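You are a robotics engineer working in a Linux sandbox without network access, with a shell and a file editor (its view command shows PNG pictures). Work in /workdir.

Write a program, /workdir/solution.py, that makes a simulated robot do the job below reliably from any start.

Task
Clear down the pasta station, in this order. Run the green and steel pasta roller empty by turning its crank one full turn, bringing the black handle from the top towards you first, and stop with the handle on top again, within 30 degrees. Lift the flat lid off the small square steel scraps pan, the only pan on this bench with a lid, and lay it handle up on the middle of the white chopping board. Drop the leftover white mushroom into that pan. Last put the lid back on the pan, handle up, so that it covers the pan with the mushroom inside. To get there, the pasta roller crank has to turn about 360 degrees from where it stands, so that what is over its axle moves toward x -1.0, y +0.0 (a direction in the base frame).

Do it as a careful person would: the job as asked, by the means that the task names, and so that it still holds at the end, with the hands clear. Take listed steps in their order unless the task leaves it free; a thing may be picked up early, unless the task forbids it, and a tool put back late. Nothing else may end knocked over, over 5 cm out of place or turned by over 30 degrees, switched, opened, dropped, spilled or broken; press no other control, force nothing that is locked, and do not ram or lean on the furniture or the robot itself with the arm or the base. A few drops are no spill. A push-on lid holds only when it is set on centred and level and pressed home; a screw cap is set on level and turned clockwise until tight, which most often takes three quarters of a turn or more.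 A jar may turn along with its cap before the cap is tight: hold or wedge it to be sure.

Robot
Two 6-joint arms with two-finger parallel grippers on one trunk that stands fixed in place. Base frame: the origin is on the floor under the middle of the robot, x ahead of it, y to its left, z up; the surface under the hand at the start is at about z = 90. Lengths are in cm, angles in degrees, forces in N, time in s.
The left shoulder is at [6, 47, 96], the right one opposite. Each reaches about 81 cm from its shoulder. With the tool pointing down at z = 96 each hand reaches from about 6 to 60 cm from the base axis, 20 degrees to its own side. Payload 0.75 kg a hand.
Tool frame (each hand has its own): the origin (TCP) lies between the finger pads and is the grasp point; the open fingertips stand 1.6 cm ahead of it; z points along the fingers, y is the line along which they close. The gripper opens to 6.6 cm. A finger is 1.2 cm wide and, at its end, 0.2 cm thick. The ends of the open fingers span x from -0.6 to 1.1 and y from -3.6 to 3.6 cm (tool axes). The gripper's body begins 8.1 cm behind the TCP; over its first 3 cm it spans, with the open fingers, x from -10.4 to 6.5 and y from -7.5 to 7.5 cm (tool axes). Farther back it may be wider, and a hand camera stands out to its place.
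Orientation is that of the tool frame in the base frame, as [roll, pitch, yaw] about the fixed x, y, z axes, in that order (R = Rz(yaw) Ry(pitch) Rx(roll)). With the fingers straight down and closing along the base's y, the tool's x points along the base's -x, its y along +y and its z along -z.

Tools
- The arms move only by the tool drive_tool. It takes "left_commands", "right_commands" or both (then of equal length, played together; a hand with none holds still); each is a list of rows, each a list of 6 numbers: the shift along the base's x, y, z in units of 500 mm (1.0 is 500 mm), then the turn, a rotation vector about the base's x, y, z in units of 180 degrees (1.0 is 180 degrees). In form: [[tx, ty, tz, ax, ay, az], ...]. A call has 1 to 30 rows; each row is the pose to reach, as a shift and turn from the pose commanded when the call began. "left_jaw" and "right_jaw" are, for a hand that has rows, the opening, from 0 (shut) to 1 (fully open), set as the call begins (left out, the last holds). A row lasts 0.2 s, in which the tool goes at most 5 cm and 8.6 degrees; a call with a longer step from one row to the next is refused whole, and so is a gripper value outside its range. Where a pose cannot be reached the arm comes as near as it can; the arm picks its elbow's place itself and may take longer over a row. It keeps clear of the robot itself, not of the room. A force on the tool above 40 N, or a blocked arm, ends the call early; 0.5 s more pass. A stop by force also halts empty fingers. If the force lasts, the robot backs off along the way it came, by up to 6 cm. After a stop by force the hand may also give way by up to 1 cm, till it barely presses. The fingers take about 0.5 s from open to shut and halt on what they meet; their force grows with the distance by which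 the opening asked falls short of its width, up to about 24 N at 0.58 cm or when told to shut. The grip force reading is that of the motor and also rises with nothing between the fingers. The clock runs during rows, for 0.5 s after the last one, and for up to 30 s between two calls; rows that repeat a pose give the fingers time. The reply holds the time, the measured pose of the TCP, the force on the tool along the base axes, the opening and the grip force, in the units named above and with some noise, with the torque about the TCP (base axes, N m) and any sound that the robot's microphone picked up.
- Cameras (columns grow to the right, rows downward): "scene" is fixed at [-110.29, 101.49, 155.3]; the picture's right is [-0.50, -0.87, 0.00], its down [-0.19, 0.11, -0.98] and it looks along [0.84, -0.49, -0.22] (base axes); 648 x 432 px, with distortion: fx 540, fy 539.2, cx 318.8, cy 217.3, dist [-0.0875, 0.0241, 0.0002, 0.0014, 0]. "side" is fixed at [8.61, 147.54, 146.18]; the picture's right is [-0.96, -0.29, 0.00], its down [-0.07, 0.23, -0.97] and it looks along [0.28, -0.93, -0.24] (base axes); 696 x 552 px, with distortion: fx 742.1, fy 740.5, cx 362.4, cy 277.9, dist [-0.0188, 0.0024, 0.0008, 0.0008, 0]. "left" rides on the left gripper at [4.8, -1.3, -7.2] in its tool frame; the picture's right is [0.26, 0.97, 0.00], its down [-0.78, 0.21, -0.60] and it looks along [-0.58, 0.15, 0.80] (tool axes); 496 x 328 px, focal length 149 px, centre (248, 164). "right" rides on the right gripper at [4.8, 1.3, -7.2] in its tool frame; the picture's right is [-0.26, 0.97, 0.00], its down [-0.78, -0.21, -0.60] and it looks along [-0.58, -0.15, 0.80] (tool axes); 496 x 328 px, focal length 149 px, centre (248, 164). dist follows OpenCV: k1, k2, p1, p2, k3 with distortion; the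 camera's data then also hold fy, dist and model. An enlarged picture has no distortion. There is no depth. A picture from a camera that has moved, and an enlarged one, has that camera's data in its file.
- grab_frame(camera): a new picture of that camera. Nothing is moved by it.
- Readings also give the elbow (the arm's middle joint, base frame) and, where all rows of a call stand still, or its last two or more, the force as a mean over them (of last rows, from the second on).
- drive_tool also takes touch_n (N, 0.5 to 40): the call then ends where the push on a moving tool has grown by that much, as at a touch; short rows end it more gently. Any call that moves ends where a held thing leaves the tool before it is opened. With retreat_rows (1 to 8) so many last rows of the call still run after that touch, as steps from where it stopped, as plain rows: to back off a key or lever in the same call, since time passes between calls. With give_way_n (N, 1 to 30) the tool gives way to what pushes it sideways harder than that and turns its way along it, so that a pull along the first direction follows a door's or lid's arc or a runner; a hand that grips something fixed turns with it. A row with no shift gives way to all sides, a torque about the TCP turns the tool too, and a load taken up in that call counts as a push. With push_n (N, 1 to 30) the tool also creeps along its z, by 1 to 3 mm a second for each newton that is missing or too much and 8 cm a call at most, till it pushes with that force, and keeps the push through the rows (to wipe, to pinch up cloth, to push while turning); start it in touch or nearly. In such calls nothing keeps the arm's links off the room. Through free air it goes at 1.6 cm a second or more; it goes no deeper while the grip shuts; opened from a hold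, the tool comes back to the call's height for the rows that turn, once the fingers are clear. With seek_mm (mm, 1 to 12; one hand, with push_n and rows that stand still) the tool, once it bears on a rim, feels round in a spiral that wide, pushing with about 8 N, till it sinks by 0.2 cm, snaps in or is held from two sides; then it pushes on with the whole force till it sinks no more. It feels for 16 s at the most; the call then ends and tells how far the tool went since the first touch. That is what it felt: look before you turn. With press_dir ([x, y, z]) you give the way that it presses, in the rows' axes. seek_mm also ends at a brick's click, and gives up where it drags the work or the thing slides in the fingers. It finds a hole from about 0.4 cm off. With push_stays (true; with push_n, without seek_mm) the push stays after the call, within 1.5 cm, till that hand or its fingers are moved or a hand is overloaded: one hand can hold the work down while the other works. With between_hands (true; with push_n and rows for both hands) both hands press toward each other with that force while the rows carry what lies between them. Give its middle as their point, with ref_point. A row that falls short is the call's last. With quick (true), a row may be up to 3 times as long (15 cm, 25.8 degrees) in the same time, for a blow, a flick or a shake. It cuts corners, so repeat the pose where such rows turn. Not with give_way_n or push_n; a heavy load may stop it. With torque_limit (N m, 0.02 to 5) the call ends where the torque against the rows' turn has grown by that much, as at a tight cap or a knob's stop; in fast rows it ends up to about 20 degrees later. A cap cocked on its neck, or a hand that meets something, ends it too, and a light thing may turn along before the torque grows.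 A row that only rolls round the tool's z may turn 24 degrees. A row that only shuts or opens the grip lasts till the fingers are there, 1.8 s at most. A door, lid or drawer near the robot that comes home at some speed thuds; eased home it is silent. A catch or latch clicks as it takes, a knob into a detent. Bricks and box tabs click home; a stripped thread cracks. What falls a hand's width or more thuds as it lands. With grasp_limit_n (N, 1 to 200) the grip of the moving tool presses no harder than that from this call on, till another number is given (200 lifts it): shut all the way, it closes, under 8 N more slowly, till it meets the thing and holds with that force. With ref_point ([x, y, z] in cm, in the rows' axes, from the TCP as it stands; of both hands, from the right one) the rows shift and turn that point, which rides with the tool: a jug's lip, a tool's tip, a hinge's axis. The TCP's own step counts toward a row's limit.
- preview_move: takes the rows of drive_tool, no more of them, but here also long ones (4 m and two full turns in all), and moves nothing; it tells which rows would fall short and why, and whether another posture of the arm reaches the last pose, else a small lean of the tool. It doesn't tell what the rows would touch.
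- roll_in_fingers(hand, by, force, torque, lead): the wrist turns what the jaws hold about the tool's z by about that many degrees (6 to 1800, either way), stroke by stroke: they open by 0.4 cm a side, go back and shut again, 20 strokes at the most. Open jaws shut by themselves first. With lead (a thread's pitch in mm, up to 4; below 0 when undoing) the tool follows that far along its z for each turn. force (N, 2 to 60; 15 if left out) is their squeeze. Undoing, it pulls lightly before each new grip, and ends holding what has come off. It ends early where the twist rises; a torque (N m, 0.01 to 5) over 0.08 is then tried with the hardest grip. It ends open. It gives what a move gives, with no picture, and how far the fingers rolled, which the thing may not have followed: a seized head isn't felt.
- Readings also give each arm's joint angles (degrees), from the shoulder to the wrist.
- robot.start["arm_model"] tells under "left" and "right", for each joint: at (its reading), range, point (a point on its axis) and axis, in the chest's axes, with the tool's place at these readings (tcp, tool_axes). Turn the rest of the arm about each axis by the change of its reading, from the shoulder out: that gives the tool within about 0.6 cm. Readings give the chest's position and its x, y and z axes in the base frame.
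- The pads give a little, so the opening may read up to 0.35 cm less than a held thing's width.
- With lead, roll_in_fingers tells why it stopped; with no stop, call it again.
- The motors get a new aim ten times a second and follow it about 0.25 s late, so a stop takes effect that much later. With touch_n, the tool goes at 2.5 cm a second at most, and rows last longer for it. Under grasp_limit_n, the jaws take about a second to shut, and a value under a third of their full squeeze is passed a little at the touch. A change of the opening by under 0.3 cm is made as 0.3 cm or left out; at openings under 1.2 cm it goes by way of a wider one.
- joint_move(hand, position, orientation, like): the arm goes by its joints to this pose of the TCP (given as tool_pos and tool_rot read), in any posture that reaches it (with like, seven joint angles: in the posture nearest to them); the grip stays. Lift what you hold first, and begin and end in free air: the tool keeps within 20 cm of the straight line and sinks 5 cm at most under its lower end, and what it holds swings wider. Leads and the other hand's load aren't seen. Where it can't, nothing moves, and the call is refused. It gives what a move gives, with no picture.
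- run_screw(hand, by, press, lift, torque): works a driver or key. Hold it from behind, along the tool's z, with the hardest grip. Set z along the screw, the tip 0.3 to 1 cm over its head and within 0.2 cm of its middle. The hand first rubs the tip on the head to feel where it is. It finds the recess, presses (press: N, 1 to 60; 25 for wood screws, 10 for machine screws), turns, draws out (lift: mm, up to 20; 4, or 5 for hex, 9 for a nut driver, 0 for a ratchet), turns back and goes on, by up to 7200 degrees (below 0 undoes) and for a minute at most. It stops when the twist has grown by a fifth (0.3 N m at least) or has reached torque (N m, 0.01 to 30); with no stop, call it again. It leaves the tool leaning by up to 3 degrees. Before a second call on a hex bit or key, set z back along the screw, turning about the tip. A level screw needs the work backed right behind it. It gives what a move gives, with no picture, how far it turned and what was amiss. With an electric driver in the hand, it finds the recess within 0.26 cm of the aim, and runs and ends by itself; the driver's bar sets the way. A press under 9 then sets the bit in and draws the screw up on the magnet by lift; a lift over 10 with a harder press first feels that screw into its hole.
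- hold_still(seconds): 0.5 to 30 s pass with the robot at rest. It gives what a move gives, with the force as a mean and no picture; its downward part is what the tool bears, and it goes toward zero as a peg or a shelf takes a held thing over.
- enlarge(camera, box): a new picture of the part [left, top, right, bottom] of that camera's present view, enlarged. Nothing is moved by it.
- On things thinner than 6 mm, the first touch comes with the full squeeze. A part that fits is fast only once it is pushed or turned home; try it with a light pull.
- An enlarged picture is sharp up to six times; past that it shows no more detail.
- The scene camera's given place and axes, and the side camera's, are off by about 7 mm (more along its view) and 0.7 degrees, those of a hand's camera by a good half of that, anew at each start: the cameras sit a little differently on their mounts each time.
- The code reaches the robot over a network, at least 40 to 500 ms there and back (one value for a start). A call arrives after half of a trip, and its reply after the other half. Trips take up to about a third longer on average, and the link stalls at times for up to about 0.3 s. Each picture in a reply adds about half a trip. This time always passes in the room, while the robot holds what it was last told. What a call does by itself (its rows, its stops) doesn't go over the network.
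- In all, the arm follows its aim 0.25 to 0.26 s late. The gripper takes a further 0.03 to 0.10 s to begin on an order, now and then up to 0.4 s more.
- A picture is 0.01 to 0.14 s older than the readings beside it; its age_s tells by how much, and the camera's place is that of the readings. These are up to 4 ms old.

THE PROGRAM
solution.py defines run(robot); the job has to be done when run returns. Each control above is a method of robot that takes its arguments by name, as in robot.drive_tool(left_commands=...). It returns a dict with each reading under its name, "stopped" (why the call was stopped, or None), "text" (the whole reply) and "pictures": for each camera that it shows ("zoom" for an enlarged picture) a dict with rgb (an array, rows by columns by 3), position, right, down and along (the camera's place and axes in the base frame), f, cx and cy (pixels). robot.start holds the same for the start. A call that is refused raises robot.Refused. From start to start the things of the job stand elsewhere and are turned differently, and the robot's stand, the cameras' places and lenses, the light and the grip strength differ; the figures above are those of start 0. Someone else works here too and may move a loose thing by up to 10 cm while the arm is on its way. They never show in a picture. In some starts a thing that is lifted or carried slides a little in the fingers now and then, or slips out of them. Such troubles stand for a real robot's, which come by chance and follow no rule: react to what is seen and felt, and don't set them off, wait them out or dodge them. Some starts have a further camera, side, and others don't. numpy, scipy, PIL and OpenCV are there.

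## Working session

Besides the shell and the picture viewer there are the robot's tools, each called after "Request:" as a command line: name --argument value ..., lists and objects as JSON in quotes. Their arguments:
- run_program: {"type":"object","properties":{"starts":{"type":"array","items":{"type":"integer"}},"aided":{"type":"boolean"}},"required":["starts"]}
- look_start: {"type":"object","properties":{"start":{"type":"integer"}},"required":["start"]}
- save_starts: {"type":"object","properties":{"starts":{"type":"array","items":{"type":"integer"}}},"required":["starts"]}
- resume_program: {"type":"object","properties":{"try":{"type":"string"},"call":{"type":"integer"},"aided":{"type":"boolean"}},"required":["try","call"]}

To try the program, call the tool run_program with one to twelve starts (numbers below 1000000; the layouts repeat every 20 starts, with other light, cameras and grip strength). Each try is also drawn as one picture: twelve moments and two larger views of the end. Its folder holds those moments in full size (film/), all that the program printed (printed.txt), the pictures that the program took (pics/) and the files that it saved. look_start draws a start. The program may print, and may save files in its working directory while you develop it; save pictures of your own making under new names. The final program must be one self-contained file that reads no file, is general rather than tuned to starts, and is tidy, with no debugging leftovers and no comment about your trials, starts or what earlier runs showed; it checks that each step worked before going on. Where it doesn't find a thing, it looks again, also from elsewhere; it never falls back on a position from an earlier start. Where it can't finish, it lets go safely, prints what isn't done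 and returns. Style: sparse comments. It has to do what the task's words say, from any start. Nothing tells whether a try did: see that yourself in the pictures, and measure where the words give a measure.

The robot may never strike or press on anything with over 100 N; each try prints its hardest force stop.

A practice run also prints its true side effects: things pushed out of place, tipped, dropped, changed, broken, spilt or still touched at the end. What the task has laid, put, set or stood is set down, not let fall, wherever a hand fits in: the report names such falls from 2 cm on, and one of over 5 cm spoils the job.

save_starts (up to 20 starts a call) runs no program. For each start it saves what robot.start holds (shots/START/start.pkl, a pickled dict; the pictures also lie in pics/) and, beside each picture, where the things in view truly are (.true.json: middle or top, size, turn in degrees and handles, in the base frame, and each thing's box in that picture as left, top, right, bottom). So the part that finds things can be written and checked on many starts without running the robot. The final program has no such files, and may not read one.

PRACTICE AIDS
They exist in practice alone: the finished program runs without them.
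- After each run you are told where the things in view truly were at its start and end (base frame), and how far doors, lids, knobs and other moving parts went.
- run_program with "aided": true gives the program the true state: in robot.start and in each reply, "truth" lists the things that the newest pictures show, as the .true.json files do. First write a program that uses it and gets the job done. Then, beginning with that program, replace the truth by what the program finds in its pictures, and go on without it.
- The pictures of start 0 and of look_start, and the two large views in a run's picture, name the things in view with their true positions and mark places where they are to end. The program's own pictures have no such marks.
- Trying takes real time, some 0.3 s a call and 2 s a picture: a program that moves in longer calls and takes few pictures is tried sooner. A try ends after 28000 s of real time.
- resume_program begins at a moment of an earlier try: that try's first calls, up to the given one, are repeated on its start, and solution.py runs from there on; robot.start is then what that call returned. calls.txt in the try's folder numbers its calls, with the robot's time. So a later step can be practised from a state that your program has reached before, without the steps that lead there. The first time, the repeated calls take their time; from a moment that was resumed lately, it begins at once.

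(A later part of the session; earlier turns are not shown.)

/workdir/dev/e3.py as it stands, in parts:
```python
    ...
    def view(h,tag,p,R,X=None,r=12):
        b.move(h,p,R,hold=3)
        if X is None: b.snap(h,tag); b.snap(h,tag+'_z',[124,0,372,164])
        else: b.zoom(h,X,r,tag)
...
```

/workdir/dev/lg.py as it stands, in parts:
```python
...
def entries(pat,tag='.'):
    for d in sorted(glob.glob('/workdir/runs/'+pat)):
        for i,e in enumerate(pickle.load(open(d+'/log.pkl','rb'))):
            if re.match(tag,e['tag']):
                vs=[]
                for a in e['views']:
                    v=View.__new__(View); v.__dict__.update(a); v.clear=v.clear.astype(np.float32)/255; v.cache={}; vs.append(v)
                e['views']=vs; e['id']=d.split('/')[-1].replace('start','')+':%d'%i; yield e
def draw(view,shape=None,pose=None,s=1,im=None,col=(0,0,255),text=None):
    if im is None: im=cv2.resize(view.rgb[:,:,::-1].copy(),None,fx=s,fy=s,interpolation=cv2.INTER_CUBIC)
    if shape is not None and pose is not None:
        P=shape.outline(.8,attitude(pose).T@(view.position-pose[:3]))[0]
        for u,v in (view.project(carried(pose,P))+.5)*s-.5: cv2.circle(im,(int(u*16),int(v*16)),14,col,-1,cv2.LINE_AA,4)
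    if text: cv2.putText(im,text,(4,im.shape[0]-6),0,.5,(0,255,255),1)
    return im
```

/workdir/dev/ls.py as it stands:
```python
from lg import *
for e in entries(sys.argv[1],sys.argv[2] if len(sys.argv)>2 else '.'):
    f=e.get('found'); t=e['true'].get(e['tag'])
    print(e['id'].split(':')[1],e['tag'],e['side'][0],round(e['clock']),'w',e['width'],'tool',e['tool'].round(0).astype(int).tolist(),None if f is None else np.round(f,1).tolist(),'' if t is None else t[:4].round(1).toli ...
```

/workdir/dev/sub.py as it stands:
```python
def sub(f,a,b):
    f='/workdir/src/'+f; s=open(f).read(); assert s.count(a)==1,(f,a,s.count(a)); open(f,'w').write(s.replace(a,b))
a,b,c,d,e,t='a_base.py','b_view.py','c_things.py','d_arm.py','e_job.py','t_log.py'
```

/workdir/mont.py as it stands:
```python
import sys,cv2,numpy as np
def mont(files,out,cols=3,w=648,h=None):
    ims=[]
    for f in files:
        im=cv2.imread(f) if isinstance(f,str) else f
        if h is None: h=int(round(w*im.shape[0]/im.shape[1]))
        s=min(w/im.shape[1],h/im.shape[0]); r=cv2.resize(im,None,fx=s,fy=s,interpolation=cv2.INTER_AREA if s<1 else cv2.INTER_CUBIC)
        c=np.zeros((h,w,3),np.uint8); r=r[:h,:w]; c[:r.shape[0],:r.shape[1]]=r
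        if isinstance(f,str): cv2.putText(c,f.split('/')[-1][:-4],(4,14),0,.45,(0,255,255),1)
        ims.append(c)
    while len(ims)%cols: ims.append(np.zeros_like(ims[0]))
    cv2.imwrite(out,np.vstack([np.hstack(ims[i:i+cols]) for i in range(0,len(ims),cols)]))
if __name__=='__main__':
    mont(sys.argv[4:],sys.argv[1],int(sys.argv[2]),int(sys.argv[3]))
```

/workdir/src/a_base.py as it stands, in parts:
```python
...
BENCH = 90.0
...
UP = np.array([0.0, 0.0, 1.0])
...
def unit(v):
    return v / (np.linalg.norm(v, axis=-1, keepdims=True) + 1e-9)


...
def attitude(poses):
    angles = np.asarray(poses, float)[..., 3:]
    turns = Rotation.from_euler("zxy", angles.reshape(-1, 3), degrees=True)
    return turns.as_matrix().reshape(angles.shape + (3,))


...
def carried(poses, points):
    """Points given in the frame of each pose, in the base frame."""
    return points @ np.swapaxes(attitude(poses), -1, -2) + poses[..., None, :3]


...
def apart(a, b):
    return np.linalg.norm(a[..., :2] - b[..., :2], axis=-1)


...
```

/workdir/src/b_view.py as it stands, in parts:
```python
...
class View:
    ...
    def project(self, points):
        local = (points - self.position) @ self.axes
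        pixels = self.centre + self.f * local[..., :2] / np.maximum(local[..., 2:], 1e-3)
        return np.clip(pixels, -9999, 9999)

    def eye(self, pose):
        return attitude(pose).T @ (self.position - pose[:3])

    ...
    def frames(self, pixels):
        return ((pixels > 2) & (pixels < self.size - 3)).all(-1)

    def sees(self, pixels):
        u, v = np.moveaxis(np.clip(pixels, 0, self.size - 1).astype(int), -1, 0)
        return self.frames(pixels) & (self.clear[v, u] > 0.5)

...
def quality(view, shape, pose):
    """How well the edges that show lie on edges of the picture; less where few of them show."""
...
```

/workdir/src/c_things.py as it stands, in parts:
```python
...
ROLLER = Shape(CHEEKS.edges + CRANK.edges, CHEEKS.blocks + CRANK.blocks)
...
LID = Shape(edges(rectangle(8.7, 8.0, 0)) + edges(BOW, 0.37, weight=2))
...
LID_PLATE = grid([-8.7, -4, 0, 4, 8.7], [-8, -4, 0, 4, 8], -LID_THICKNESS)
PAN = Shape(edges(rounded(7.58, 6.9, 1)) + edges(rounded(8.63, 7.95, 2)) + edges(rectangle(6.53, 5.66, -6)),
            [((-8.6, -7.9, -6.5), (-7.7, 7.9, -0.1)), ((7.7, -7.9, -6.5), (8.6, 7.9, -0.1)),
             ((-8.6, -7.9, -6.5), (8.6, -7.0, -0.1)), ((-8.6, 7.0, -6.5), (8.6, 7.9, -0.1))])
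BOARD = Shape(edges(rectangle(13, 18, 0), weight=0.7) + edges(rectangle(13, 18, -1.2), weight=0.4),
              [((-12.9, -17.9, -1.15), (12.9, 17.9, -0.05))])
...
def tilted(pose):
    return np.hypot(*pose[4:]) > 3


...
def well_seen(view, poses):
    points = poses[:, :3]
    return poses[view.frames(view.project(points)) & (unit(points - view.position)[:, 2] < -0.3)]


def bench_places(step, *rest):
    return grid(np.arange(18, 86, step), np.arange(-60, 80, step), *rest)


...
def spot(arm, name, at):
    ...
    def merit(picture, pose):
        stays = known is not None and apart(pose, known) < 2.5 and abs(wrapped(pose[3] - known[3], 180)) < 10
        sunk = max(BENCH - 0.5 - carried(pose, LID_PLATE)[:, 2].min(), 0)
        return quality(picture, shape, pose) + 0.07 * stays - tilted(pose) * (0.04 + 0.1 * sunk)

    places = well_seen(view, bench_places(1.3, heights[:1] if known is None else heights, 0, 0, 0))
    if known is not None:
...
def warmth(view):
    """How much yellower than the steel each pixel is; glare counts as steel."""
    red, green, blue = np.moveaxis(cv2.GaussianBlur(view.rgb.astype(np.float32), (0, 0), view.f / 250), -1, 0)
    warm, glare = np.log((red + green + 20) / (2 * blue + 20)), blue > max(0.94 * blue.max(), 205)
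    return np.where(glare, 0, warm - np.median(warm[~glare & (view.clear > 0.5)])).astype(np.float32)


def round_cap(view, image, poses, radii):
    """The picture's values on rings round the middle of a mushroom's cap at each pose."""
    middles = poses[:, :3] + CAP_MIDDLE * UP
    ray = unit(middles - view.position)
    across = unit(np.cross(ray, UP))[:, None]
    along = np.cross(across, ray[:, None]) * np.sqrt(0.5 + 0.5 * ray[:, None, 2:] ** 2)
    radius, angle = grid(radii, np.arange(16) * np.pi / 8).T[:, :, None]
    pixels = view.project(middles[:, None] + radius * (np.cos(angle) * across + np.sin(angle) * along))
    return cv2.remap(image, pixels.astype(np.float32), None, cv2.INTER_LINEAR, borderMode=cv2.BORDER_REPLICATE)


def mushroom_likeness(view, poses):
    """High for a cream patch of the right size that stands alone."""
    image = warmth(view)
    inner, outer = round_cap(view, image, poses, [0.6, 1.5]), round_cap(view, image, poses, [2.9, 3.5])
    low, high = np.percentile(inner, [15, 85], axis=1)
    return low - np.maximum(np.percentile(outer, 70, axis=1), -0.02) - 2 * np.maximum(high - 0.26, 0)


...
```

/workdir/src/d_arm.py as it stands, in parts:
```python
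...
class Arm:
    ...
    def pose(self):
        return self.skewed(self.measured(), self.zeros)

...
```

Request:
run_program --starts '[23,29,30,31,32,34,35,36]'

```text
start 23: the program ran to its end; ended at 456 s after 211 calls; force stops 0; side effects: none; picture: runs/023_start23/film.png
truly, at the start (base frame, cm): pasta roller crank middle [58.5, 36.9, 108.9], turned to 0.0 degrees (shut 0.0, open 360.0); sixth-size lid middle [48.0, 9.0, 98.1], turned 0.0 degrees; white prep board middle [46.0, -20.0, 90.6], turned 90.0 degrees; mushroom middle [32.4, 21.0, 91.5], turned 85.0 degrees; sixth-size pan middle [48.0, 9.0, 93.2], turned 0.0 degrees; pizza base middle [44.0, -50.0, 90.3], turned 0.0 degrees; ramekin of garlic oil middle [37.0, -68.0, 92.0], turned 0.0 degrees; measuring jug middle [43.0, -80.0, 97.2], turned 90.0 degrees; front pasta roll middle [54.3, 52.0, 101.5], turned to 0.0 degrees (shut 0.0, open 360.0); washed lettuce heart middle [67.2, -46.0, 92.4], turned 30.0 degrees; washed lettuce heart middle [67.3, -55.1, 92.4], turned 15.0 degrees; third-size pan middle [67.0, -55.0, 93.2], turned 90.0 degrees
truly, at the end (base frame, cm): pasta roller crank middle [58.4, 36.9, 108.9], turned to 360.7 degrees (shut 0.0, open 360.0); sixth-size lid middle [47.8, 9.0, 98.1], turned 1.0 degrees; white prep board middle [46.0, -20.0, 90.6], turned 90.0 degrees; mushroom middle [49.2, 7.1, 91.9], turned 79.0 degrees; sixth-size pan middle [48.0, 9.0, 93.2], turned 0.0 degrees; front pasta roll middle [54.3, 52.0, 101.5], turned to -360.7 degrees (shut 0.0, open 360.0); pizza base middle [44.0, -50.0, 90.3], turned 0.0 degrees
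truly, parts that move: pasta roller crank turns from 0 (shut) to 360 (open) degrees: 0 at the start, -1.8 to 360.7 on the way, 360.7 at the end; front pasta roll turns from 0 (shut) to 360 (open) degrees: 0 at the start, -360.7 to 1.8 on the way, -360.7 at the end; stand mixer speed dial turns from 0 (shut) to 120 (open) degrees: 0 at the start, 0 to 0 on the way, 0 at the end; back pasta roll turns from 0 (shut) to 360 (open) degrees: 0 at the start, -1.8 to 360.7 on the way, 360.7 at the end; stand mixer head turns from 0 (shut) to 50 (open) degrees: 0 at the start, 0 to 0 on the way, 0 at the end; stand mixer beater turns from 0 (shut) to 180 (open) degrees: 0 at the start, 0 to 0 on the way, 0 at the end
  11 lid r now [ 4.570e+01 -5.400e+00  9.260e+01  1.097e+02 -2.570e+01 -1.000e-01] 2
  12 lid r now [ 46.8 -20.3  91.1 119.2  -0.    0. ] 2

start 29: the program ran to its end; ended at 369 s after 196 calls; force stops 0; side effects: none; picture: runs/023_start29/film.png
truly, at the start (base frame, cm): pasta roller crank middle [58.5, 36.9, 108.9], turned to 0.0 degrees (shut 0.0, open 360.0); sixth-size lid middle [48.0, 9.0, 98.1], turned 0.0 degrees; white prep board middle [46.0, -20.0, 90.6], turned 90.0 degrees; mushroom middle [47.7, 29.2, 91.5], turned -168.0 degrees; sixth-size pan middle [48.0, 9.0, 93.2], turned 0.0 degrees; pizza base middle [44.0, -50.0, 90.3], turned 0.0 degrees; ramekin of garlic oil middle [37.0, -68.0, 92.0], turned 0.0 degrees; measuring jug middle [43.0, -80.0, 97.2], turned 90.0 degrees; washed lettuce heart middle [67.2, -46.0, 92.4], turned 30.0 degrees; front pasta roll middle [54.3, 52.0, 101.5], turned to 0.0 degrees (shut 0.0, open 360.0); washed lettuce heart middle [67.3, -55.1, 92.4], turned 15.0 degrees;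 third-size pan middle [67.0, -55.0, 93.2], turned 90.0 degrees
truly, at the end (base frame, cm): pasta roller crank middle [58.3, 36.9, 108.9], turned to 361.2 degrees (shut 0.0, open 360.0); sixth-size lid middle [47.8, 9.1, 98.1], turned 2.0 degrees; white prep board middle [46.0, -20.0, 90.6], turned 90.0 degrees; mushroom middle [49.6, 9.1, 91.9], turned -165.0 degrees; sixth-size pan middle [48.0, 9.0, 93.2], turned 0.0 degrees; front pasta roll middle [54.3, 52.0, 101.5], turned to -361.2 degrees (shut 0.0, open 360.0); pizza base middle [44.0, -50.0, 90.3], turned 0.0 degrees
truly, parts that move: pasta roller crank turns from 0 (shut) to 360 (open) degrees: 0 at the start, 0 to 361.2 on the way, 361.2 at the end; front pasta roll turns from 0 (shut) to 360 (open) degrees: 0 at the start, -361.2 to 0 on the way, -361.2 at the end; stand mixer speed dial turns from 0 (shut) to 120 (open) degrees: 0 at the start, 0 to 0 on the way, 0 at the end; back pasta roll turns from 0 (shut) to 360 (open) degrees: 0 at the start, 0 to 361.2 on the way, 361.2 at the end; stand mixer head turns from 0 (shut) to 50 (open) degrees: 0 at the start, 0 to 0 on the way, 0 at the end; stand mixer beater turns from 0 (shut) to 180 (open) degrees: 0 at the start, 0 to 0 on the way, 0 at the end; bakery bench fourth drawer slides from 0 (shut) to 361 (open) mm: 0 at the start, 0 to 0 on the way, 0 at the end
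  12 held 0.49 [ 0.4  0.1 -0.  -0.  -0.3 13.6]
  22 held 0.52 [ 0.1  0.1  0.1  0.   0.3 10.1]

start 30: the program ran to its end; ended at 422 s after 214 calls; force stops 0; side effects: none; picture: runs/023_start30/film.png
truly, at the start (base frame, cm): pasta roller crank middle [58.5, 36.9, 108.9], turned to 0.0 degrees (shut 0.0, open 360.0); sixth-size lid middle [48.0, 9.0, 98.1], turned 0.0 degrees; white prep board middle [46.0, -20.0, 90.6], turned 90.0 degrees; mushroom middle [52.0, 29.5, 91.5], turned -35.0 degrees; sixth-size pan middle [48.0, 9.0, 93.2], turned 0.0 degrees; pizza base middle [44.0, -50.0, 90.3], turned 0.0 degrees; ramekin of garlic oil middle [37.0, -68.0, 92.0], turned 0.0 degrees; measuring jug middle [43.0, -80.0, 97.2], turned 90.0 degrees; front pasta roll middle [54.3, 52.0, 101.5], turned to 0.0 degrees (shut 0.0, open 360.0); washed lettuce heart middle [67.2, -46.0, 92.4], turned 30.0 degrees; washed lettuce heart middle [67.3, -55.1, 92.4], turned 15.0 degrees; third-size pan middle [67.0, -55.0, 93.2], turned 90.0 degrees
truly, at the end (base frame, cm): pasta roller crank middle [58.6, 36.9, 108.9], turned to 359.4 degrees (shut 0.0, open 360.0); sixth-size lid middle [48.0, 8.9, 98.1], turned 1.0 degrees; white prep board middle [46.0, -20.0, 90.6], turned 90.0 degrees; mushroom middle [48.9, 9.0, 91.9], turned -33.0 degrees; sixth-size pan middle [48.0, 9.0, 93.2], turned 0.0 degrees; front pasta roll middle [54.3, 52.0, 101.5], turned to -359.4 degrees (shut 0.0, open 360.0); pizza base middle [44.0, -50.0, 90.3], turned 0.0 degrees
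truly, parts that move: pasta roller crank turns from 0 (shut) to 360 (open) degrees: 0 at the start, -2 to 359.4 on the way, 359.4 at the end; front pasta roll turns from 0 (shut) to 360 (open) degrees: 0 at the start, -359.4 to 2 on the way, -359.4 at the end; stand mixer speed dial turns from 0 (shut) to 120 (open) degrees: 0 at the start, 0 to 0 on the way, 0 at the end; back pasta roll turns from 0 (shut) to 360 (open) degrees: 0 at the start, -2 to 359.4 on the way, 359.4 at the end; stand mixer head turns from 0 (shut) to 50 (open) degrees: 0 at the start, 0 to 0 on the way, 0 at the end; stand mixer beater turns from 0 (shut) to 180 (open) degrees: 0 at the start, 0 to 0 on the way, 0 at the end
  15 mushroom r not seen
  16 mushroom r now [51.9 29.6 90.   0.   0.   0. ] 2
  23 lid r now [ 43.6 -27.   91.1  -0.2  -0.   -0. ] 2

start 31: the program ran to its end; ended at 376 s after 196 calls; force stops 0; side effects: none; picture: runs/023_start31/film.png
truly, at the start (base frame, cm): pasta roller crank middle [58.5, 36.9, 108.9], turned to 0.0 degrees (shut 0.0, open 360.0); sixth-size lid middle [48.0, 9.0, 98.1], turned 0.0 degrees; white prep board middle [46.0, -20.0, 90.6], turned 90.0 degrees; mushroom middle [42.4, 30.3, 91.5], turned 1.0 degrees; sixth-size pan middle [48.0, 9.0, 93.2], turned 0.0 degrees; pizza base middle [44.0, -50.0, 90.3], turned 0.0 degrees; ramekin of garlic oil middle [37.0, -68.0, 92.0], turned 0.0 degrees; measuring jug middle [43.0, -80.0, 97.2], turned 90.0 degrees; front pasta roll middle [54.3, 52.0, 101.5], turned to 0.0 degrees (shut 0.0, open 360.0); washed lettuce heart middle [67.2, -46.0, 92.4], turned 30.0 degrees; washed lettuce heart middle [67.3, -55.1, 92.4], turned 15.0 degrees; third-size pan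 middle [67.0, -55.0, 93.2], turned 90.0 degrees
truly, at the end (base frame, cm): pasta roller crank middle [58.5, 36.9, 108.9], turned to 359.8 degrees (shut 0.0, open 360.0); sixth-size lid middle [47.8, 8.8, 98.1], turned 2.0 degrees; white prep board middle [46.0, -20.0, 90.6], turned 90.0 degrees; mushroom middle [49.8, 8.0, 91.9], turned -2.0 degrees; sixth-size pan middle [48.0, 9.0, 93.2], turned 0.0 degrees; front pasta roll middle [54.3, 52.0, 101.5], turned to -359.8 degrees (shut 0.0, open 360.0); pizza base middle [44.0, -50.0, 90.3], turned 0.0 degrees
truly, parts that move: pasta roller crank turns from 0 (shut) to 360 (open) degrees: 0 at the start, -1.2 to 359.8 on the way, 359.8 at the end; front pasta roll turns from 0 (shut) to 360 (open) degrees: 0 at the start, -359.8 to 1.2 on the way, -359.8 at the end; stand mixer speed dial turns from 0 (shut) to 120 (open) degrees: 0 at the start, 0 to 0 on the way, 0 at the end; back pasta roll turns from 0 (shut) to 360 (open) degrees: 0 at the start, -1.2 to 359.8 on the way, 359.8 at the end; stand mixer head turns from 0 (shut) to 50 (open) degrees: 0 at the start, 0 to 0 on the way, 0 at the end; stand mixer beater turns from 0 (shut) to 180 (open) degrees: 0 at the start, 0 to 0 on the way, 0 at the end

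start 32: the program ran to its end; ended at 448 s after 245 calls; force stops 1, the hardest at 40 N; side effects: none; picture: runs/023_start32/film.png
truly, at the start (base frame, cm): pasta roller crank middle [63.5, 41.9, 108.9], turned to 0.0 degrees (shut 0.0, open 360.0); sixth-size lid middle [53.0, 14.0, 98.1], turned 0.0 degrees; white prep board middle [51.0, -15.0, 90.6], turned 90.0 degrees; mushroom middle [39.6, 18.9, 91.5], turned -127.0 degrees; sixth-size pan middle [53.0, 14.0, 93.2], turned 0.0 degrees; ramekin of garlic oil middle [42.0, -63.0, 92.0], turned 0.0 degrees; pizza base middle [49.0, -45.0, 90.3], turned 0.0 degrees; measuring jug middle [48.0, -75.0, 97.2], turned 90.0 degrees
truly, at the end (base frame, cm): pasta roller crank middle [63.8, 41.9, 108.9], turned to 358.0 degrees (shut 0.0, open 360.0); sixth-size lid middle [52.6, 13.9, 98.1], turned 1.0 degrees; white prep board middle [51.0, -15.0, 90.6], turned 90.0 degrees; mushroom middle [55.3, 14.2, 91.9], turned -128.0 degrees; sixth-size pan middle [53.0, 14.0, 93.2], turned 0.0 degrees; pizza base middle [49.0, -45.0, 90.3], turned 0.0 degrees
truly, parts that move: pasta roller crank turns from 0 (shut) to 360 (open) degrees: 0 at the start, -0.7 to 358 on the way, 358 at the end; front pasta roll turns from 0 (shut) to 360 (open) degrees: 0 at the start, -358 to 0.7 on the way, -358 at the end; stand mixer speed dial turns from 0 (shut) to 120 (open) degrees: 0 at the start, 0 to 0 on the way, 0 at the end; back pasta roll turns from 0 (shut) to 360 (open) degrees: 0 at the start, -0.7 to 358 on the way, 358 at the end; stand mixer head turns from 0 (shut) to 50 (open) degrees: 0 at the start, 0 to 0 on the way, 0 at the end; stand mixer beater turns from 0 (shut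) to 180 (open) degrees: 0 at the start, 0 to 0 on the way, 0 at the end; bakery bench fourth drawer slides from 0 (shut) to 361 (open) mm: 0 at the start, 0 to 0 on the way, 0 at the end
  1 lid l now [54.  14.8 96.8  0.3 -0.  -0. ] 3
  STOP 115.5 stopped in row 5 (left hand): the force on the tool passed its limit at 40 N (the readings are from after the stop); the commanded pose is now the mea
  9 held 0.7 [ 0.6 -0.  -0.1  0.1  0.2 10.4]
  miss left 216.7 [-0.  -0.1  1.6  0.8  1.3  0.2]
  STOP 377.8 stopped in row 7 (left hand): the held thing left the tool; the commanded pose is now the measured one
  miss left 381.6 [ 0.1 -0.2  1.3  0.9 -0.7 -1.5]
  miss left 391.6 [ 0.2  0.2  1.5 -0.7 -0.1 -1.5]

start 34: the program ran to its end; ended at 282 s after 154 calls; force stops 0; side effects: none; picture: runs/023_start34/film.png
truly, at the start (base frame, cm): pasta roller crank middle [58.5, 31.9, 108.9], turned to 0.0 degrees (shut 0.0, open 360.0); sixth-size lid middle [48.0, 4.0, 98.1], turned 0.0 degrees; white prep board middle [46.0, -25.0, 90.6], turned 90.0 degrees; mushroom middle [50.8, 20.2, 91.5], turned 48.0 degrees; sixth-size pan middle [48.0, 4.0, 93.2], turned 0.0 degrees; pizza base middle [44.0, -55.0, 90.3], turned 0.0 degrees; ramekin of garlic oil middle [37.0, -73.0, 92.0], turned 0.0 degrees; front pasta roll middle [54.3, 47.0, 101.5], turned to 0.0 degrees (shut 0.0, open 360.0); washed lettuce heart middle [67.2, -51.0, 92.4], turned 30.0 degrees; measuring jug middle [43.0, -85.0, 97.2], turned 90.0 degrees
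truly, at the end (base frame, cm): pasta roller crank middle [58.3, 31.9, 108.9], turned to 361.8 degrees (shut 0.0, open 360.0); sixth-size lid middle [47.5, 4.0, 98.1], turned -1.0 degrees; white prep board middle [46.0, -25.0, 90.6], turned 90.0 degrees; mushroom middle [49.1, 2.4, 91.9], turned 38.0 degrees; sixth-size pan middle [48.0, 4.0, 93.2], turned 0.0 degrees; front pasta roll middle [54.3, 47.0, 101.5], turned to -361.8 degrees (shut 0.0, open 360.0); back pasta roll middle [58.5, 47.0, 101.5], turned to 361.8 degrees (shut 0.0, open 360.0)
truly, parts that move: pasta roller crank turns from 0 (shut) to 360 (open) degrees: 0 at the start, -1.3 to 361.8 on the way, 361.8 at the end; front pasta roll turns from 0 (shut) to 360 (open) degrees: 0 at the start, -361.8 to 1.3 on the way, -361.8 at the end; back pasta roll turns from 0 (shut) to 360 (open) degrees: 0 at the start, -1.3 to 361.8 on the way, 361.8 at the end; stand mixer speed dial turns from 0 (shut) to 120 (open) degrees: 0 at the start, 0 to 0 on the way, 0 at the end; stand mixer head turns from 0 (shut) to 50 (open) degrees: 0 at the start, 0 to 0 on the way, 0 at the end; stand mixer beater turns from 0 (shut) to 180 (open) degrees: 0 at the start, 0 to 0 on the way, 0 at the end

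start 35: the program ran to its end; ended at 415 s after 200 calls; force stops 0; side effects: none; picture: runs/023_start35/film.png
truly, at the start (base frame, cm): pasta roller crank middle [58.5, 36.9, 108.9], turned to 0.0 degrees (shut 0.0, open 360.0); sixth-size lid middle [48.0, 9.0, 98.1], turned 0.0 degrees; white prep board middle [46.0, -20.0, 90.6], turned 90.0 degrees; mushroom middle [41.2, 33.9, 91.5], turned 145.0 degrees; sixth-size pan middle [48.0, 9.0, 93.2], turned 0.0 degrees; pizza base middle [44.0, -50.0, 90.3], turned 0.0 degrees; ramekin of garlic oil middle [37.0, -68.0, 92.0], turned 0.0 degrees; front pasta roll middle [54.3, 52.0, 101.5], turned to 0.0 degrees (shut 0.0, open 360.0); measuring jug middle [43.0, -80.0, 97.2], turned 90.0 degrees; back pasta roll middle [58.5, 52.0, 101.5], turned to 0.0 degrees (shut 0.0, open 360.0); washed lettuce heart middle [67.2, -46.0, 92.4], turned 30.0 degrees; washed lettuce heart middle [67.3, -55.1, 92.4], turned 15.0 degrees; third-size pan middle [67.0, -55.0, 93.2], turned 90.0 degrees
truly, at the end (base frame, cm): pasta roller crank middle [58.7, 36.9, 108.9], turned to 358.7 degrees (shut 0.0, open 360.0); sixth-size lid middle [47.8, 9.2, 98.1], turned 0.0 degrees; white prep board middle [46.0, -20.0, 90.6], turned 90.0 degrees; mushroom middle [50.3, 9.3, 91.9], turned 142.0 degrees; sixth-size pan middle [48.0, 9.0, 93.2], turned 0.0 degrees; front pasta roll middle [54.3, 52.0, 101.5], turned to -358.7 degrees (shut 0.0, open 360.0); pizza base middle [44.0, -50.0, 90.3], turned 0.0 degrees
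truly, parts that move: pasta roller crank turns from 0 (shut) to 360 (open) degrees: 0 at the start, 0 to 358.7 on the way, 358.7 at the end; front pasta roll turns from 0 (shut) to 360 (open) degrees: 0 at the start, -358.7 to 0 on the way, -358.7 at the end; back pasta roll turns from 0 (shut) to 360 (open) degrees: 0 at the start, 0 to 358.7 on the way, 358.7 at the end; stand mixer speed dial turns from 0 (shut) to 120 (open) degrees: 0 at the start, 0 to 0 on the way, 0 at the end; stand mixer head turns from 0 (shut) to 50 (open) degrees: 0 at the start, 0 to 0 on the way, 0 at the end; stand mixer beater turns from 0 (shut) to 180 (open) degrees: 0 at the start, 0 to 0 on the way, 0 at the end
  12 held 0.52 [ 0.3  0.1 -0.  -0.2  1.1 13.3]

start 36: the program ran to its end; ended at 484 s after 269 calls; force stops 0; side effects: none; picture: runs/023_start36/film.png
truly, at the start (base frame, cm): pasta roller crank middle [58.5, 36.9, 108.9], turned to 0.0 degrees (shut 0.0, open 360.0); sixth-size lid middle [48.0, 9.0, 98.1], turned 0.0 degrees; white prep board middle [46.0, -20.0, 90.6], turned 90.0 degrees; mushroom middle [35.5, 29.4, 91.5], turned -173.0 degrees; sixth-size pan middle [48.0, 9.0, 93.2], turned 0.0 degrees; pizza base middle [44.0, -50.0, 90.3], turned 0.0 degrees; ramekin of garlic oil middle [37.0, -68.0, 92.0], turned 0.0 degrees; measuring jug middle [43.0, -80.0, 97.2], turned 90.0 degrees; front pasta roll middle [54.3, 52.0, 101.5], turned to 0.0 degrees (shut 0.0, open 360.0); washed lettuce heart middle [67.2, -46.0, 92.4], turned 30.0 degrees; washed lettuce heart middle [67.3, -55.1, 92.4], turned 15.0 degrees; third-size pan middle [67.0, -55.0, 93.2], turned 90.0 degrees
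truly, at the end (base frame, cm): pasta roller crank middle [58.3, 36.9, 108.9], turned to 361.3 degrees (shut 0.0, open 360.0); sixth-size lid middle [47.9, 9.2, 98.1], turned 1.0 degrees; white prep board middle [46.0, -20.0, 90.6], turned 90.0 degrees; mushroom middle [50.2, 8.4, 91.9], turned -177.0 degrees; sixth-size pan middle [48.0, 9.0, 93.2], turned 0.0 degrees; front pasta roll middle [54.3, 52.0, 101.5], turned to -361.3 degrees (shut 0.0, open 360.0); pizza base middle [44.0, -50.0, 90.3], turned 0.0 degrees
truly, parts that move: pasta roller crank turns from 0 (shut) to 360 (open) degrees: 0 at the start, -1.8 to 361.3 on the way, 361.3 at the end; front pasta roll turns from 0 (shut) to 360 (open) degrees: 0 at the start, -361.3 to 1.8 on the way, -361.3 at the end; stand mixer speed dial turns from 0 (shut) to 120 (open) degrees: 0 at the start, 0 to 0 on the way, 0 at the end; back pasta roll turns from 0 (shut) to 360 (open) degrees: 0 at the start, -1.8 to 361.3 on the way, 361.3 at the end; stand mixer head turns from 0 (shut) to 50 (open) degrees: 0 at the start, 0 to 0 on the way, 0 at the end; stand mixer beater turns from 0 (shut) to 180 (open) degrees: 0 at the start, 0 to 0 on the way, 0 at the end; bakery bench fourth drawer slides from 0 (shut) to 361 (open) mm: 0 at the start, 0 to 0 on the way, 0 at the end
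  11 lid r now [ 46.8  -4.7  92.3  57.6 -26.9   0.5] 2
  12 lid r now [ 45.6 -19.3  90.6 118.2  -0.    0. ] 2
  grip failed left 2.0 5.26 281.2
  STOP 382.0 stopped in row 6 (left hand): the held thing left the tool; the commanded pose is now the measured one
  miss left 385.7 [ 0.  -0.2  1.3  0.8 -1.  -1.1]
  miss left 389.5 [ 0.1 -0.   1.5  0.6 -1.1 -1.1]
```

```bash
cd /workdir/dev && for s in 23 36; do python ls.py 023_start$s | sed -n 9,17p; done; python ls.py 023_start30 | sed -n 13,27p; cat > t13.py <<'E'
from lg import *
SH={'lid':LID,'pan':PAN,'board':BOARD,'roller':ROLLER}
ims=[]
for spec in sys.argv[1:]:
    run,ids=spec.split(':'); E=list(entries(run))
    for i in ids.split(','):
        k=-1 if i.endswith('z') else 0; e=E[int(i.rstrip('z'))]; v=e['views'][k]; f=e.get('found')
        q=quality(v,SH[e['tag']],f) if e['tag'] in SH and f is not None else 0
        ims.append(draw(v,SH.get(e['tag']),f,s=1,text='%s %s %s q%.2f'%(e['id'],e['tag'],e['side'],q)))
mont(ims,'/workdir/my/a.png',4,490)
E
python t13.py 023_start23:10,11,11z,12 023_start36:10,11,11z,12 023_start30:15,16,22,23
```

```text
8 lid l 175 w 6.58 tool [44, 8, 102, 0, 1, -55] [48.5, 8.6, 96.7, -0.1, -0.0, -0.0] 
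9 held l 193 w 0.7 tool [42, -15, 101, -45, -44, -36] [-0.2, -0.0, 2.4, -0.7, 0.8, -54.4] 
10 lid r 222 w 6.61 tool [44, -21, 105, 124, 29, 7] [42.4, -13.7, 91.2, 120.7, -0.0, 0.0] 
11 lid r 227 w 6.61 tool [43, -16, 98, 125, 29, 8] [45.7, -5.4, 92.6, 109.7, -25.7, -0.1] 
12 lid r 238 w 6.61 tool [24, -27, 122, 21, 14, -32] [46.8, -20.3, 91.1, 119.2, -0.0, 0.0] 
13 lid r 250 w 6.61 tool [48, -27, 105, 123, 29, 7] [45.8, -20.3, 91.1, 119.5, -0.0, 0.0] 
14 lid r 257 w 6.61 tool [46, -23, 98, 124, 29, 7] [45.8, -20.3, 91.2, 119.7, 0.0, -0.0] 
15 held r 282 w 0.53 tool [46, -20, 96, 5, -9, -29] [0.0, 0.0, 2.7, 4.5, -7.7, -29.0] 
16 board r 296 w 6.61 tool [24, -27, 122, 21, 14, -32] [46.6, -19.6, 91.2, 0.1, -0.0, -0.0] 
8 lid l 158 w 6.59 tool [44, 9, 103, 0, 1, -55] [48.6, 8.5, 97.1, -0.1, 0.0, -0.0] 
9 held l 173 w 0.7 tool [42, -15, 101, -45, -45, -35] [-0.2, -0.1, 2.7, -0.6, 0.8, -51.8] 
10 lid r 196 w 6.61 tool [43, -21, 105, 125, 28, 8] [41.0, -13.4, 91.3, 120.0, -0.0, 0.0] 
11 lid r 201 w 6.61 tool [42, -16, 98, 124, 29, 7] [46.8, -4.7, 92.3, 57.6, -26.9, 0.5] 
12 lid r 210 w 6.61 tool [24, -27, 122, 21, 14, -33] [45.6, -19.3, 90.6, 118.2, -0.0, 0.0] 
13 lid r 221 w 6.61 tool [47, -26, 105, 122, 30, 6] [44.7, -18.8, 91.3, 118.0, -0.0, 0.0] 
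14 lid r 227 w 6.61 tool [45, -21, 98, 121, 30, 5] [44.9, -18.9, 91.3, 118.0, 0.0, -0.0] 
15 held r 248 w 0.43 tool [46, -20, 96, 5, -9, -29] [-0.1, -0.0, 2.3, 4.2, -8.2, -28.8] 
16 board r 260 w 6.61 tool [24, -27, 122, 21, 14, -32] [46.1, -19.8, 91.2, -0.0, -0.0, 0.0] 
12 held r 228 w 0.48 tool [46, -20, 96, 0, 0, -28] [0.2, -0.0, 2.5, -0.7, 0.8, -28.1] 
13 board r 242 w 6.6 tool [24, -27, 122, 21, 14, -33] [46.4, -19.4, 91.2, -0.1, 0.0, 0.0] 
14 lid r 242 w 6.6 tool [24, -27, 122, 21, 14, -33] [47.5, -19.8, 91.0, -1.3, 0.0, -0.0] 
15 mushroom r 254 w 6.6 tool [49, -39, 104, -58, -18, -10] None 
16 mushroom r 261 w 6.6 tool [24, -27, 122, 21, 14, -33] [51.9, 29.6, 90.0, 0.0, 0.0, 0.0] 
17 mushroom l 267 w 6.6 tool [45, 29, 103, 0, 1, -30] [51.7, 29.3, 90.0, 0.0, 0.0, 0.0] 
18 mushroom l 272 w 6.6 tool [49, 29, 95, 0, 1, -30] [51.2, 29.2, 90.0, 0.0, 0.0, 0.0] 
19 pan l 285 w 3.91 tool [49, 9, 102, 0, 1, -30] [48.0, 8.8, 96.5, 0.1, -0.0, -0.0] 
20 pan l 298 w 6.6 tool [44, 12, 112, -41, -13, -16] [48.0, 8.8, 96.5, 0.2, -0.0, -0.0] 
21 mushroom l 298 w 6.6 tool [44, 12, 112, -40, -13, -16] [49.0, 8.7, 90.0, 0.0, 0.0, 0.0] 
22 lid r 310 w 6.6 tool [41, -18, 105, 4, -10, -29] [47.4, -20.3, 91.0, -1.1, 0.0, -0.0] 
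23 lid r 314 w 6.6 tool [45, -20, 98, 4, -9, -28] [43.6, -27.0, 91.1, -0.2, -0.0, -0.0] 
24 lid r 320 w 6.6 tool [24, -27, 122, 21, 14, -33] [43.8, -26.5, 91.3, -1.3, -0.0, 0.0] 
25 lid r 326 w 6.6 tool [38, -24, 105, 4, -9, -28] [43.9, -26.9, 91.0, -0.5, -0.0, -0.0] 
26 lid r 331 w 6.6 tool [41, -26, 98, 5, -9, -29] [43.6, -26.9, 91.2, -0.1, 0.0, -0.0] 
```

View /workdir/my/a.png

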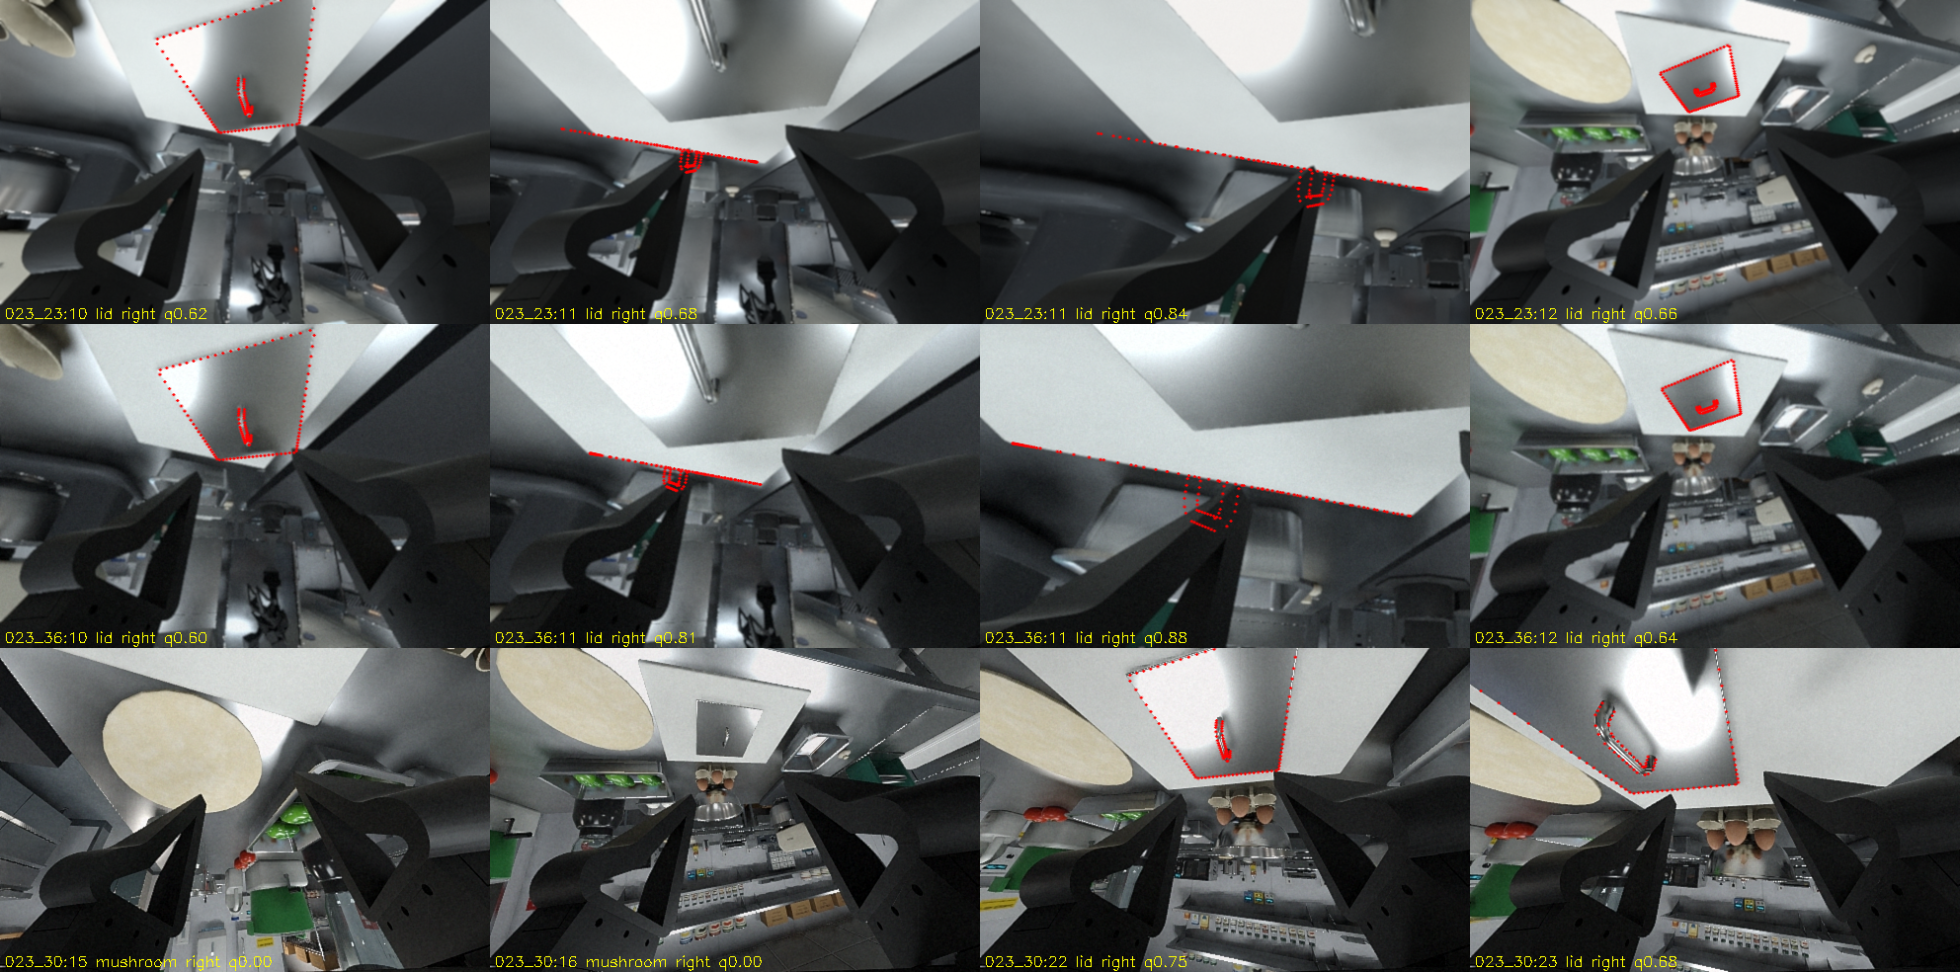

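```bash
cd /workdir/dev && python ls.py 023_start30 | sed -n 1,4p; cat > t14.py <<'E'
from lg import *
ims=[]
for e in [x for x in entries('023_start30','mushroom')][:1]:
    print(len(e['views']))
    for v in e['views']:
        im=draw(v,s=2); u,w=(v.project(e['found'][:3]+UP)*2).astype(int); cv2.circle(im,(u,w),25,(0,0,255),1); ims.append(im)
        W=warmth(v); ims.append(cv2.resize(cv2.applyColorMap(np.clip(W*600+60,0,255).astype(np.uint8),cv2.COLORMAP_JET),None,fx=2,fy=2))
        print(mushroom_likeness(v,np.array([e['found'],[52,29.5,90,0,0,0]])))
mont(ims,'/workdir/my/a.png',2,800)
E
python t14.py
```

```text
0 roller l 8 w 6.6 tool [22, 33, 122, -6, -4, -35] [58.6, 40.5, 101.7, -0.0, -0.0, 0.0] 
1 lid l 8 w 6.6 tool [22, 33, 122, -6, -4, -35] [48.3, 8.6, 96.8, 0.4, -0.0, 0.0] 
2 mushroom l 8 w 6.6 tool [22, 33, 122, -6, -4, -35] [51.3, -42.7, 90.0, 0.0, 0.0, 0.0] 
3 board r 4 w 6.6 tool [24, -27, 122, 21, 15, -29] [46.7, -20.1, 91.2, -0.1, 0.0, -0.0] 
2
[0.1  0.09]
[0.11 0.  ]
```

View /workdir/my/a.png

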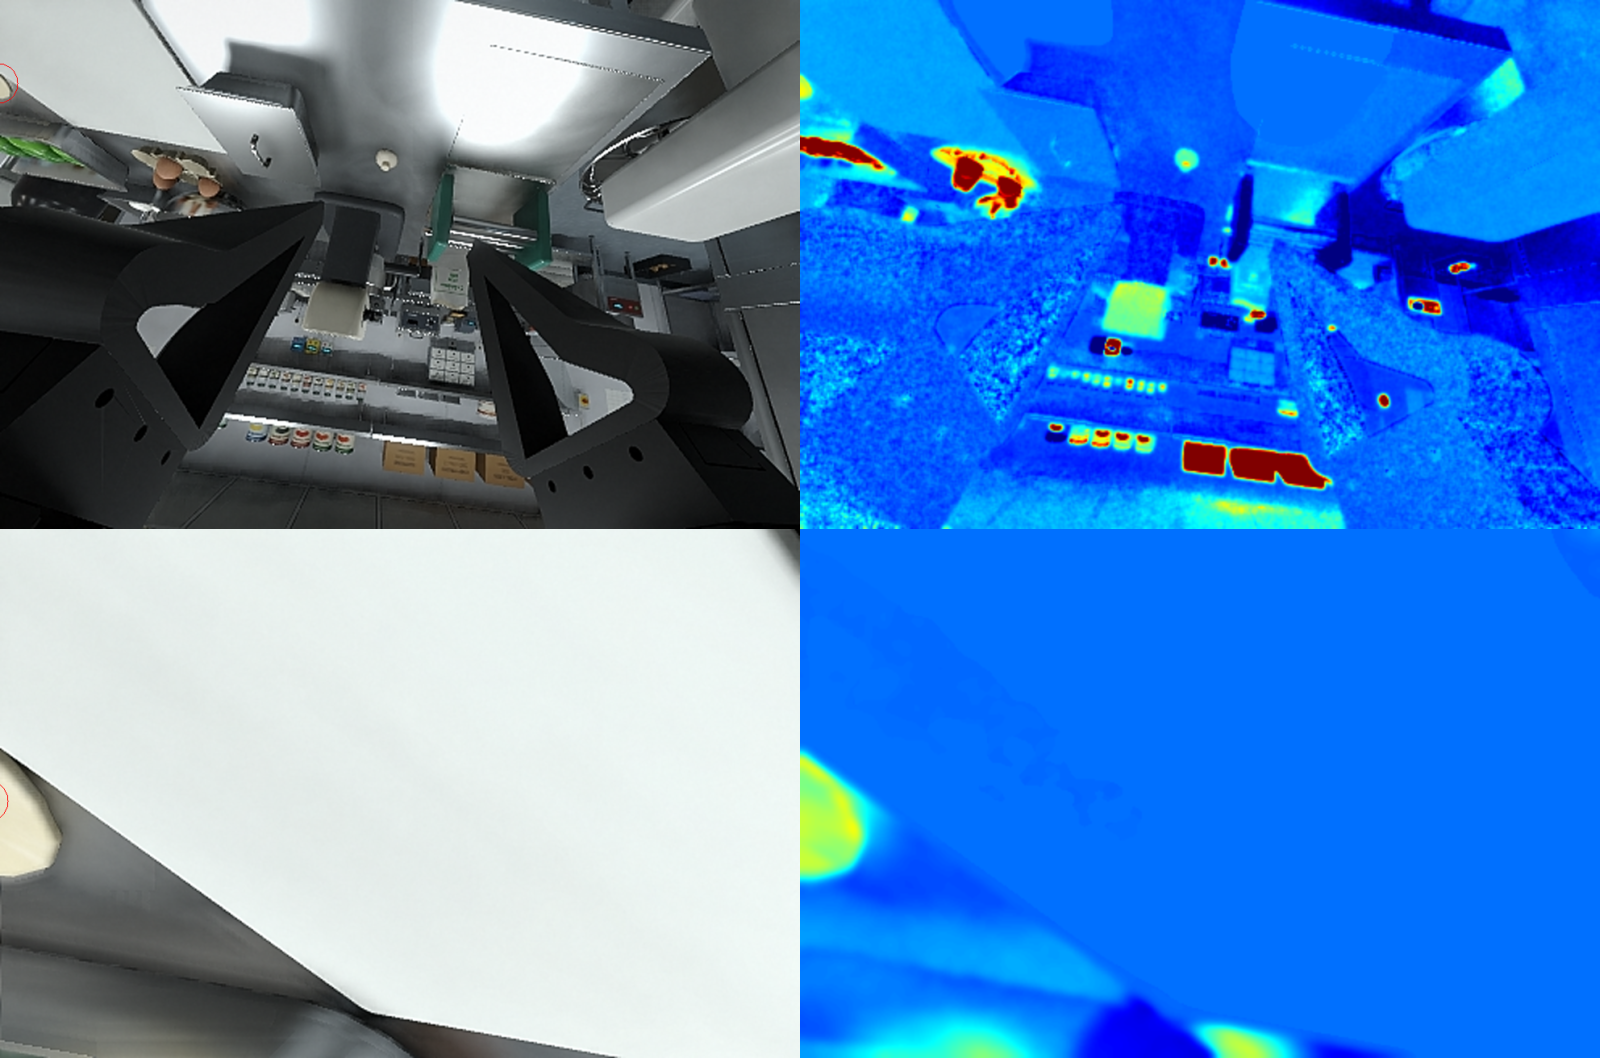

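```bash
cd /workdir/dev && python - <<'E'
from sub import *
sub(c,'''    points = poses[:, :3]
    return poses[view.frames(view.project(points)) & (unit(points - view.position)[:, 2] < -0.3)]
''','''    points = poses[:, :3]
    faces = (unit(view.position - points) * attitude(poses)[..., 2]).sum(1) > 0.3
    return poses[view.frames(view.project(points)) & faces]
''')
sub(c,'''        sunk = max(BENCH - 0.5 - carried(pose, LID_PLATE)[:, 2].min(), 0)
        return quality(picture, shape, pose) + 0.07 * stays - tilted(pose) * (0.04 + 0.1 * sunk)
''','''        sunk = max(BENCH - 0.5 - carried(pose, LID_PLATE)[:, 2].min(), 0)
        edge_on = unit(picture.eye(pose))[2] < 0.25
        return quality(picture, shape, pose) + 0.07 * stays - tilted(pose) * (0.04 + 0.1 * sunk + edge_on)
''')
sub(c,'''cv2.INTER_LINEAR, borderMode=cv2.BORDER_REPLICATE)
''','''cv2.INTER_LINEAR, borderValue=0.12)
''')
sub(c,'''    """The picture's values on rings round the middle of a mushroom's cap at each pose."""''','''    """The picture's values on rings round a mushroom's cap at each pose; beyond its border they count as cream."""''')
E
cat > t15.py <<'E'
from lg import *
n=0
for e in list(entries('01[89]*','mushroom'))+list(entries('02*_start*','mushroom')) if 0 else [x for p in ('01[89]*','02[23]*') for x in entries(p,'mushroom')]:
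    v=e['views'][0]; f=e['found']
    places=well_seen(v,bench_places(0.6,BENCH,0,0,0)); places=places[v.sees(v.project(places[:,:3]))]
    L=mushroom_likeness(v,places); b=places[L.argmax()]
    far=apart(places,b if f is None else f)>4
    z=mushroom_likeness(e['views'][-1],f[None])[0] if f is not None else 0
    n+=1
    if f is None or apart(b,f)>2 or z<.08 or L[far].max()>.045: print(e['id'],e['side'][0],f if f is None else f[:2],b[:2],'best %.3f other %.3f zoom %.3f'%(L.max(),L[far].max(),z),places[far][L[far].argmax()][:2])
print(n)
E
python t15.py
```

```text
018_22:20 l [54.7 13.2] [54.6 12.6] best 0.093 other 0.047 zoom 0.096 [48.6 15.6]
018_24:21 l [59.8 19.3] [59.4 19.2] best 0.079 other 0.051 zoom 0.088 [79.2 -3.6]
018_25:22 l None [43.2 10.2] best 0.024 other 0.022 zoom 0.000 [55.2  3.6]
018_25:29 l [48.4  8.4] [48.6  8.4] best 0.079 other 0.028 zoom 0.074 [43.8 10.8]
022_26:18 l [50.7  1.8] [49.8  2.4] best 0.076 other 0.033 zoom 0.076 [51.6 -4.2]
022_28:19 l [53.6 13.9] [53.4 13.2] best 0.073 other 0.045 zoom 0.065 [52.8  6. ]
022_33:20 l [49.1 19.3] [49.8 19.2] best 0.079 other 0.030 zoom 0.076 [56.4 19.8]
023_29:2 l [48.1 29.6] [48.  29.4] best 0.095 other 0.060 zoom 0.105 [ 81.  -37.2]
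023_30:2 l [ 51.3 -42.7] [52.2 28.8] best 0.094 other 0.094 zoom 0.000 [52.2 28.8]
023_30:15 r None [ 35.4 -48. ] best 0.014 other 0.011 zoom 0.000 [ 48.6 -57. ]
023_30:16 r [51.9 29.6] [52.2 30. ] best 0.070 other 0.055 zoom 0.092 [ 75.  -42.6]
023_30:21 l [49.   8.7] [49.2  7.8] best 0.072 other 0.041 zoom 0.073 [48.   1.2]
82
```

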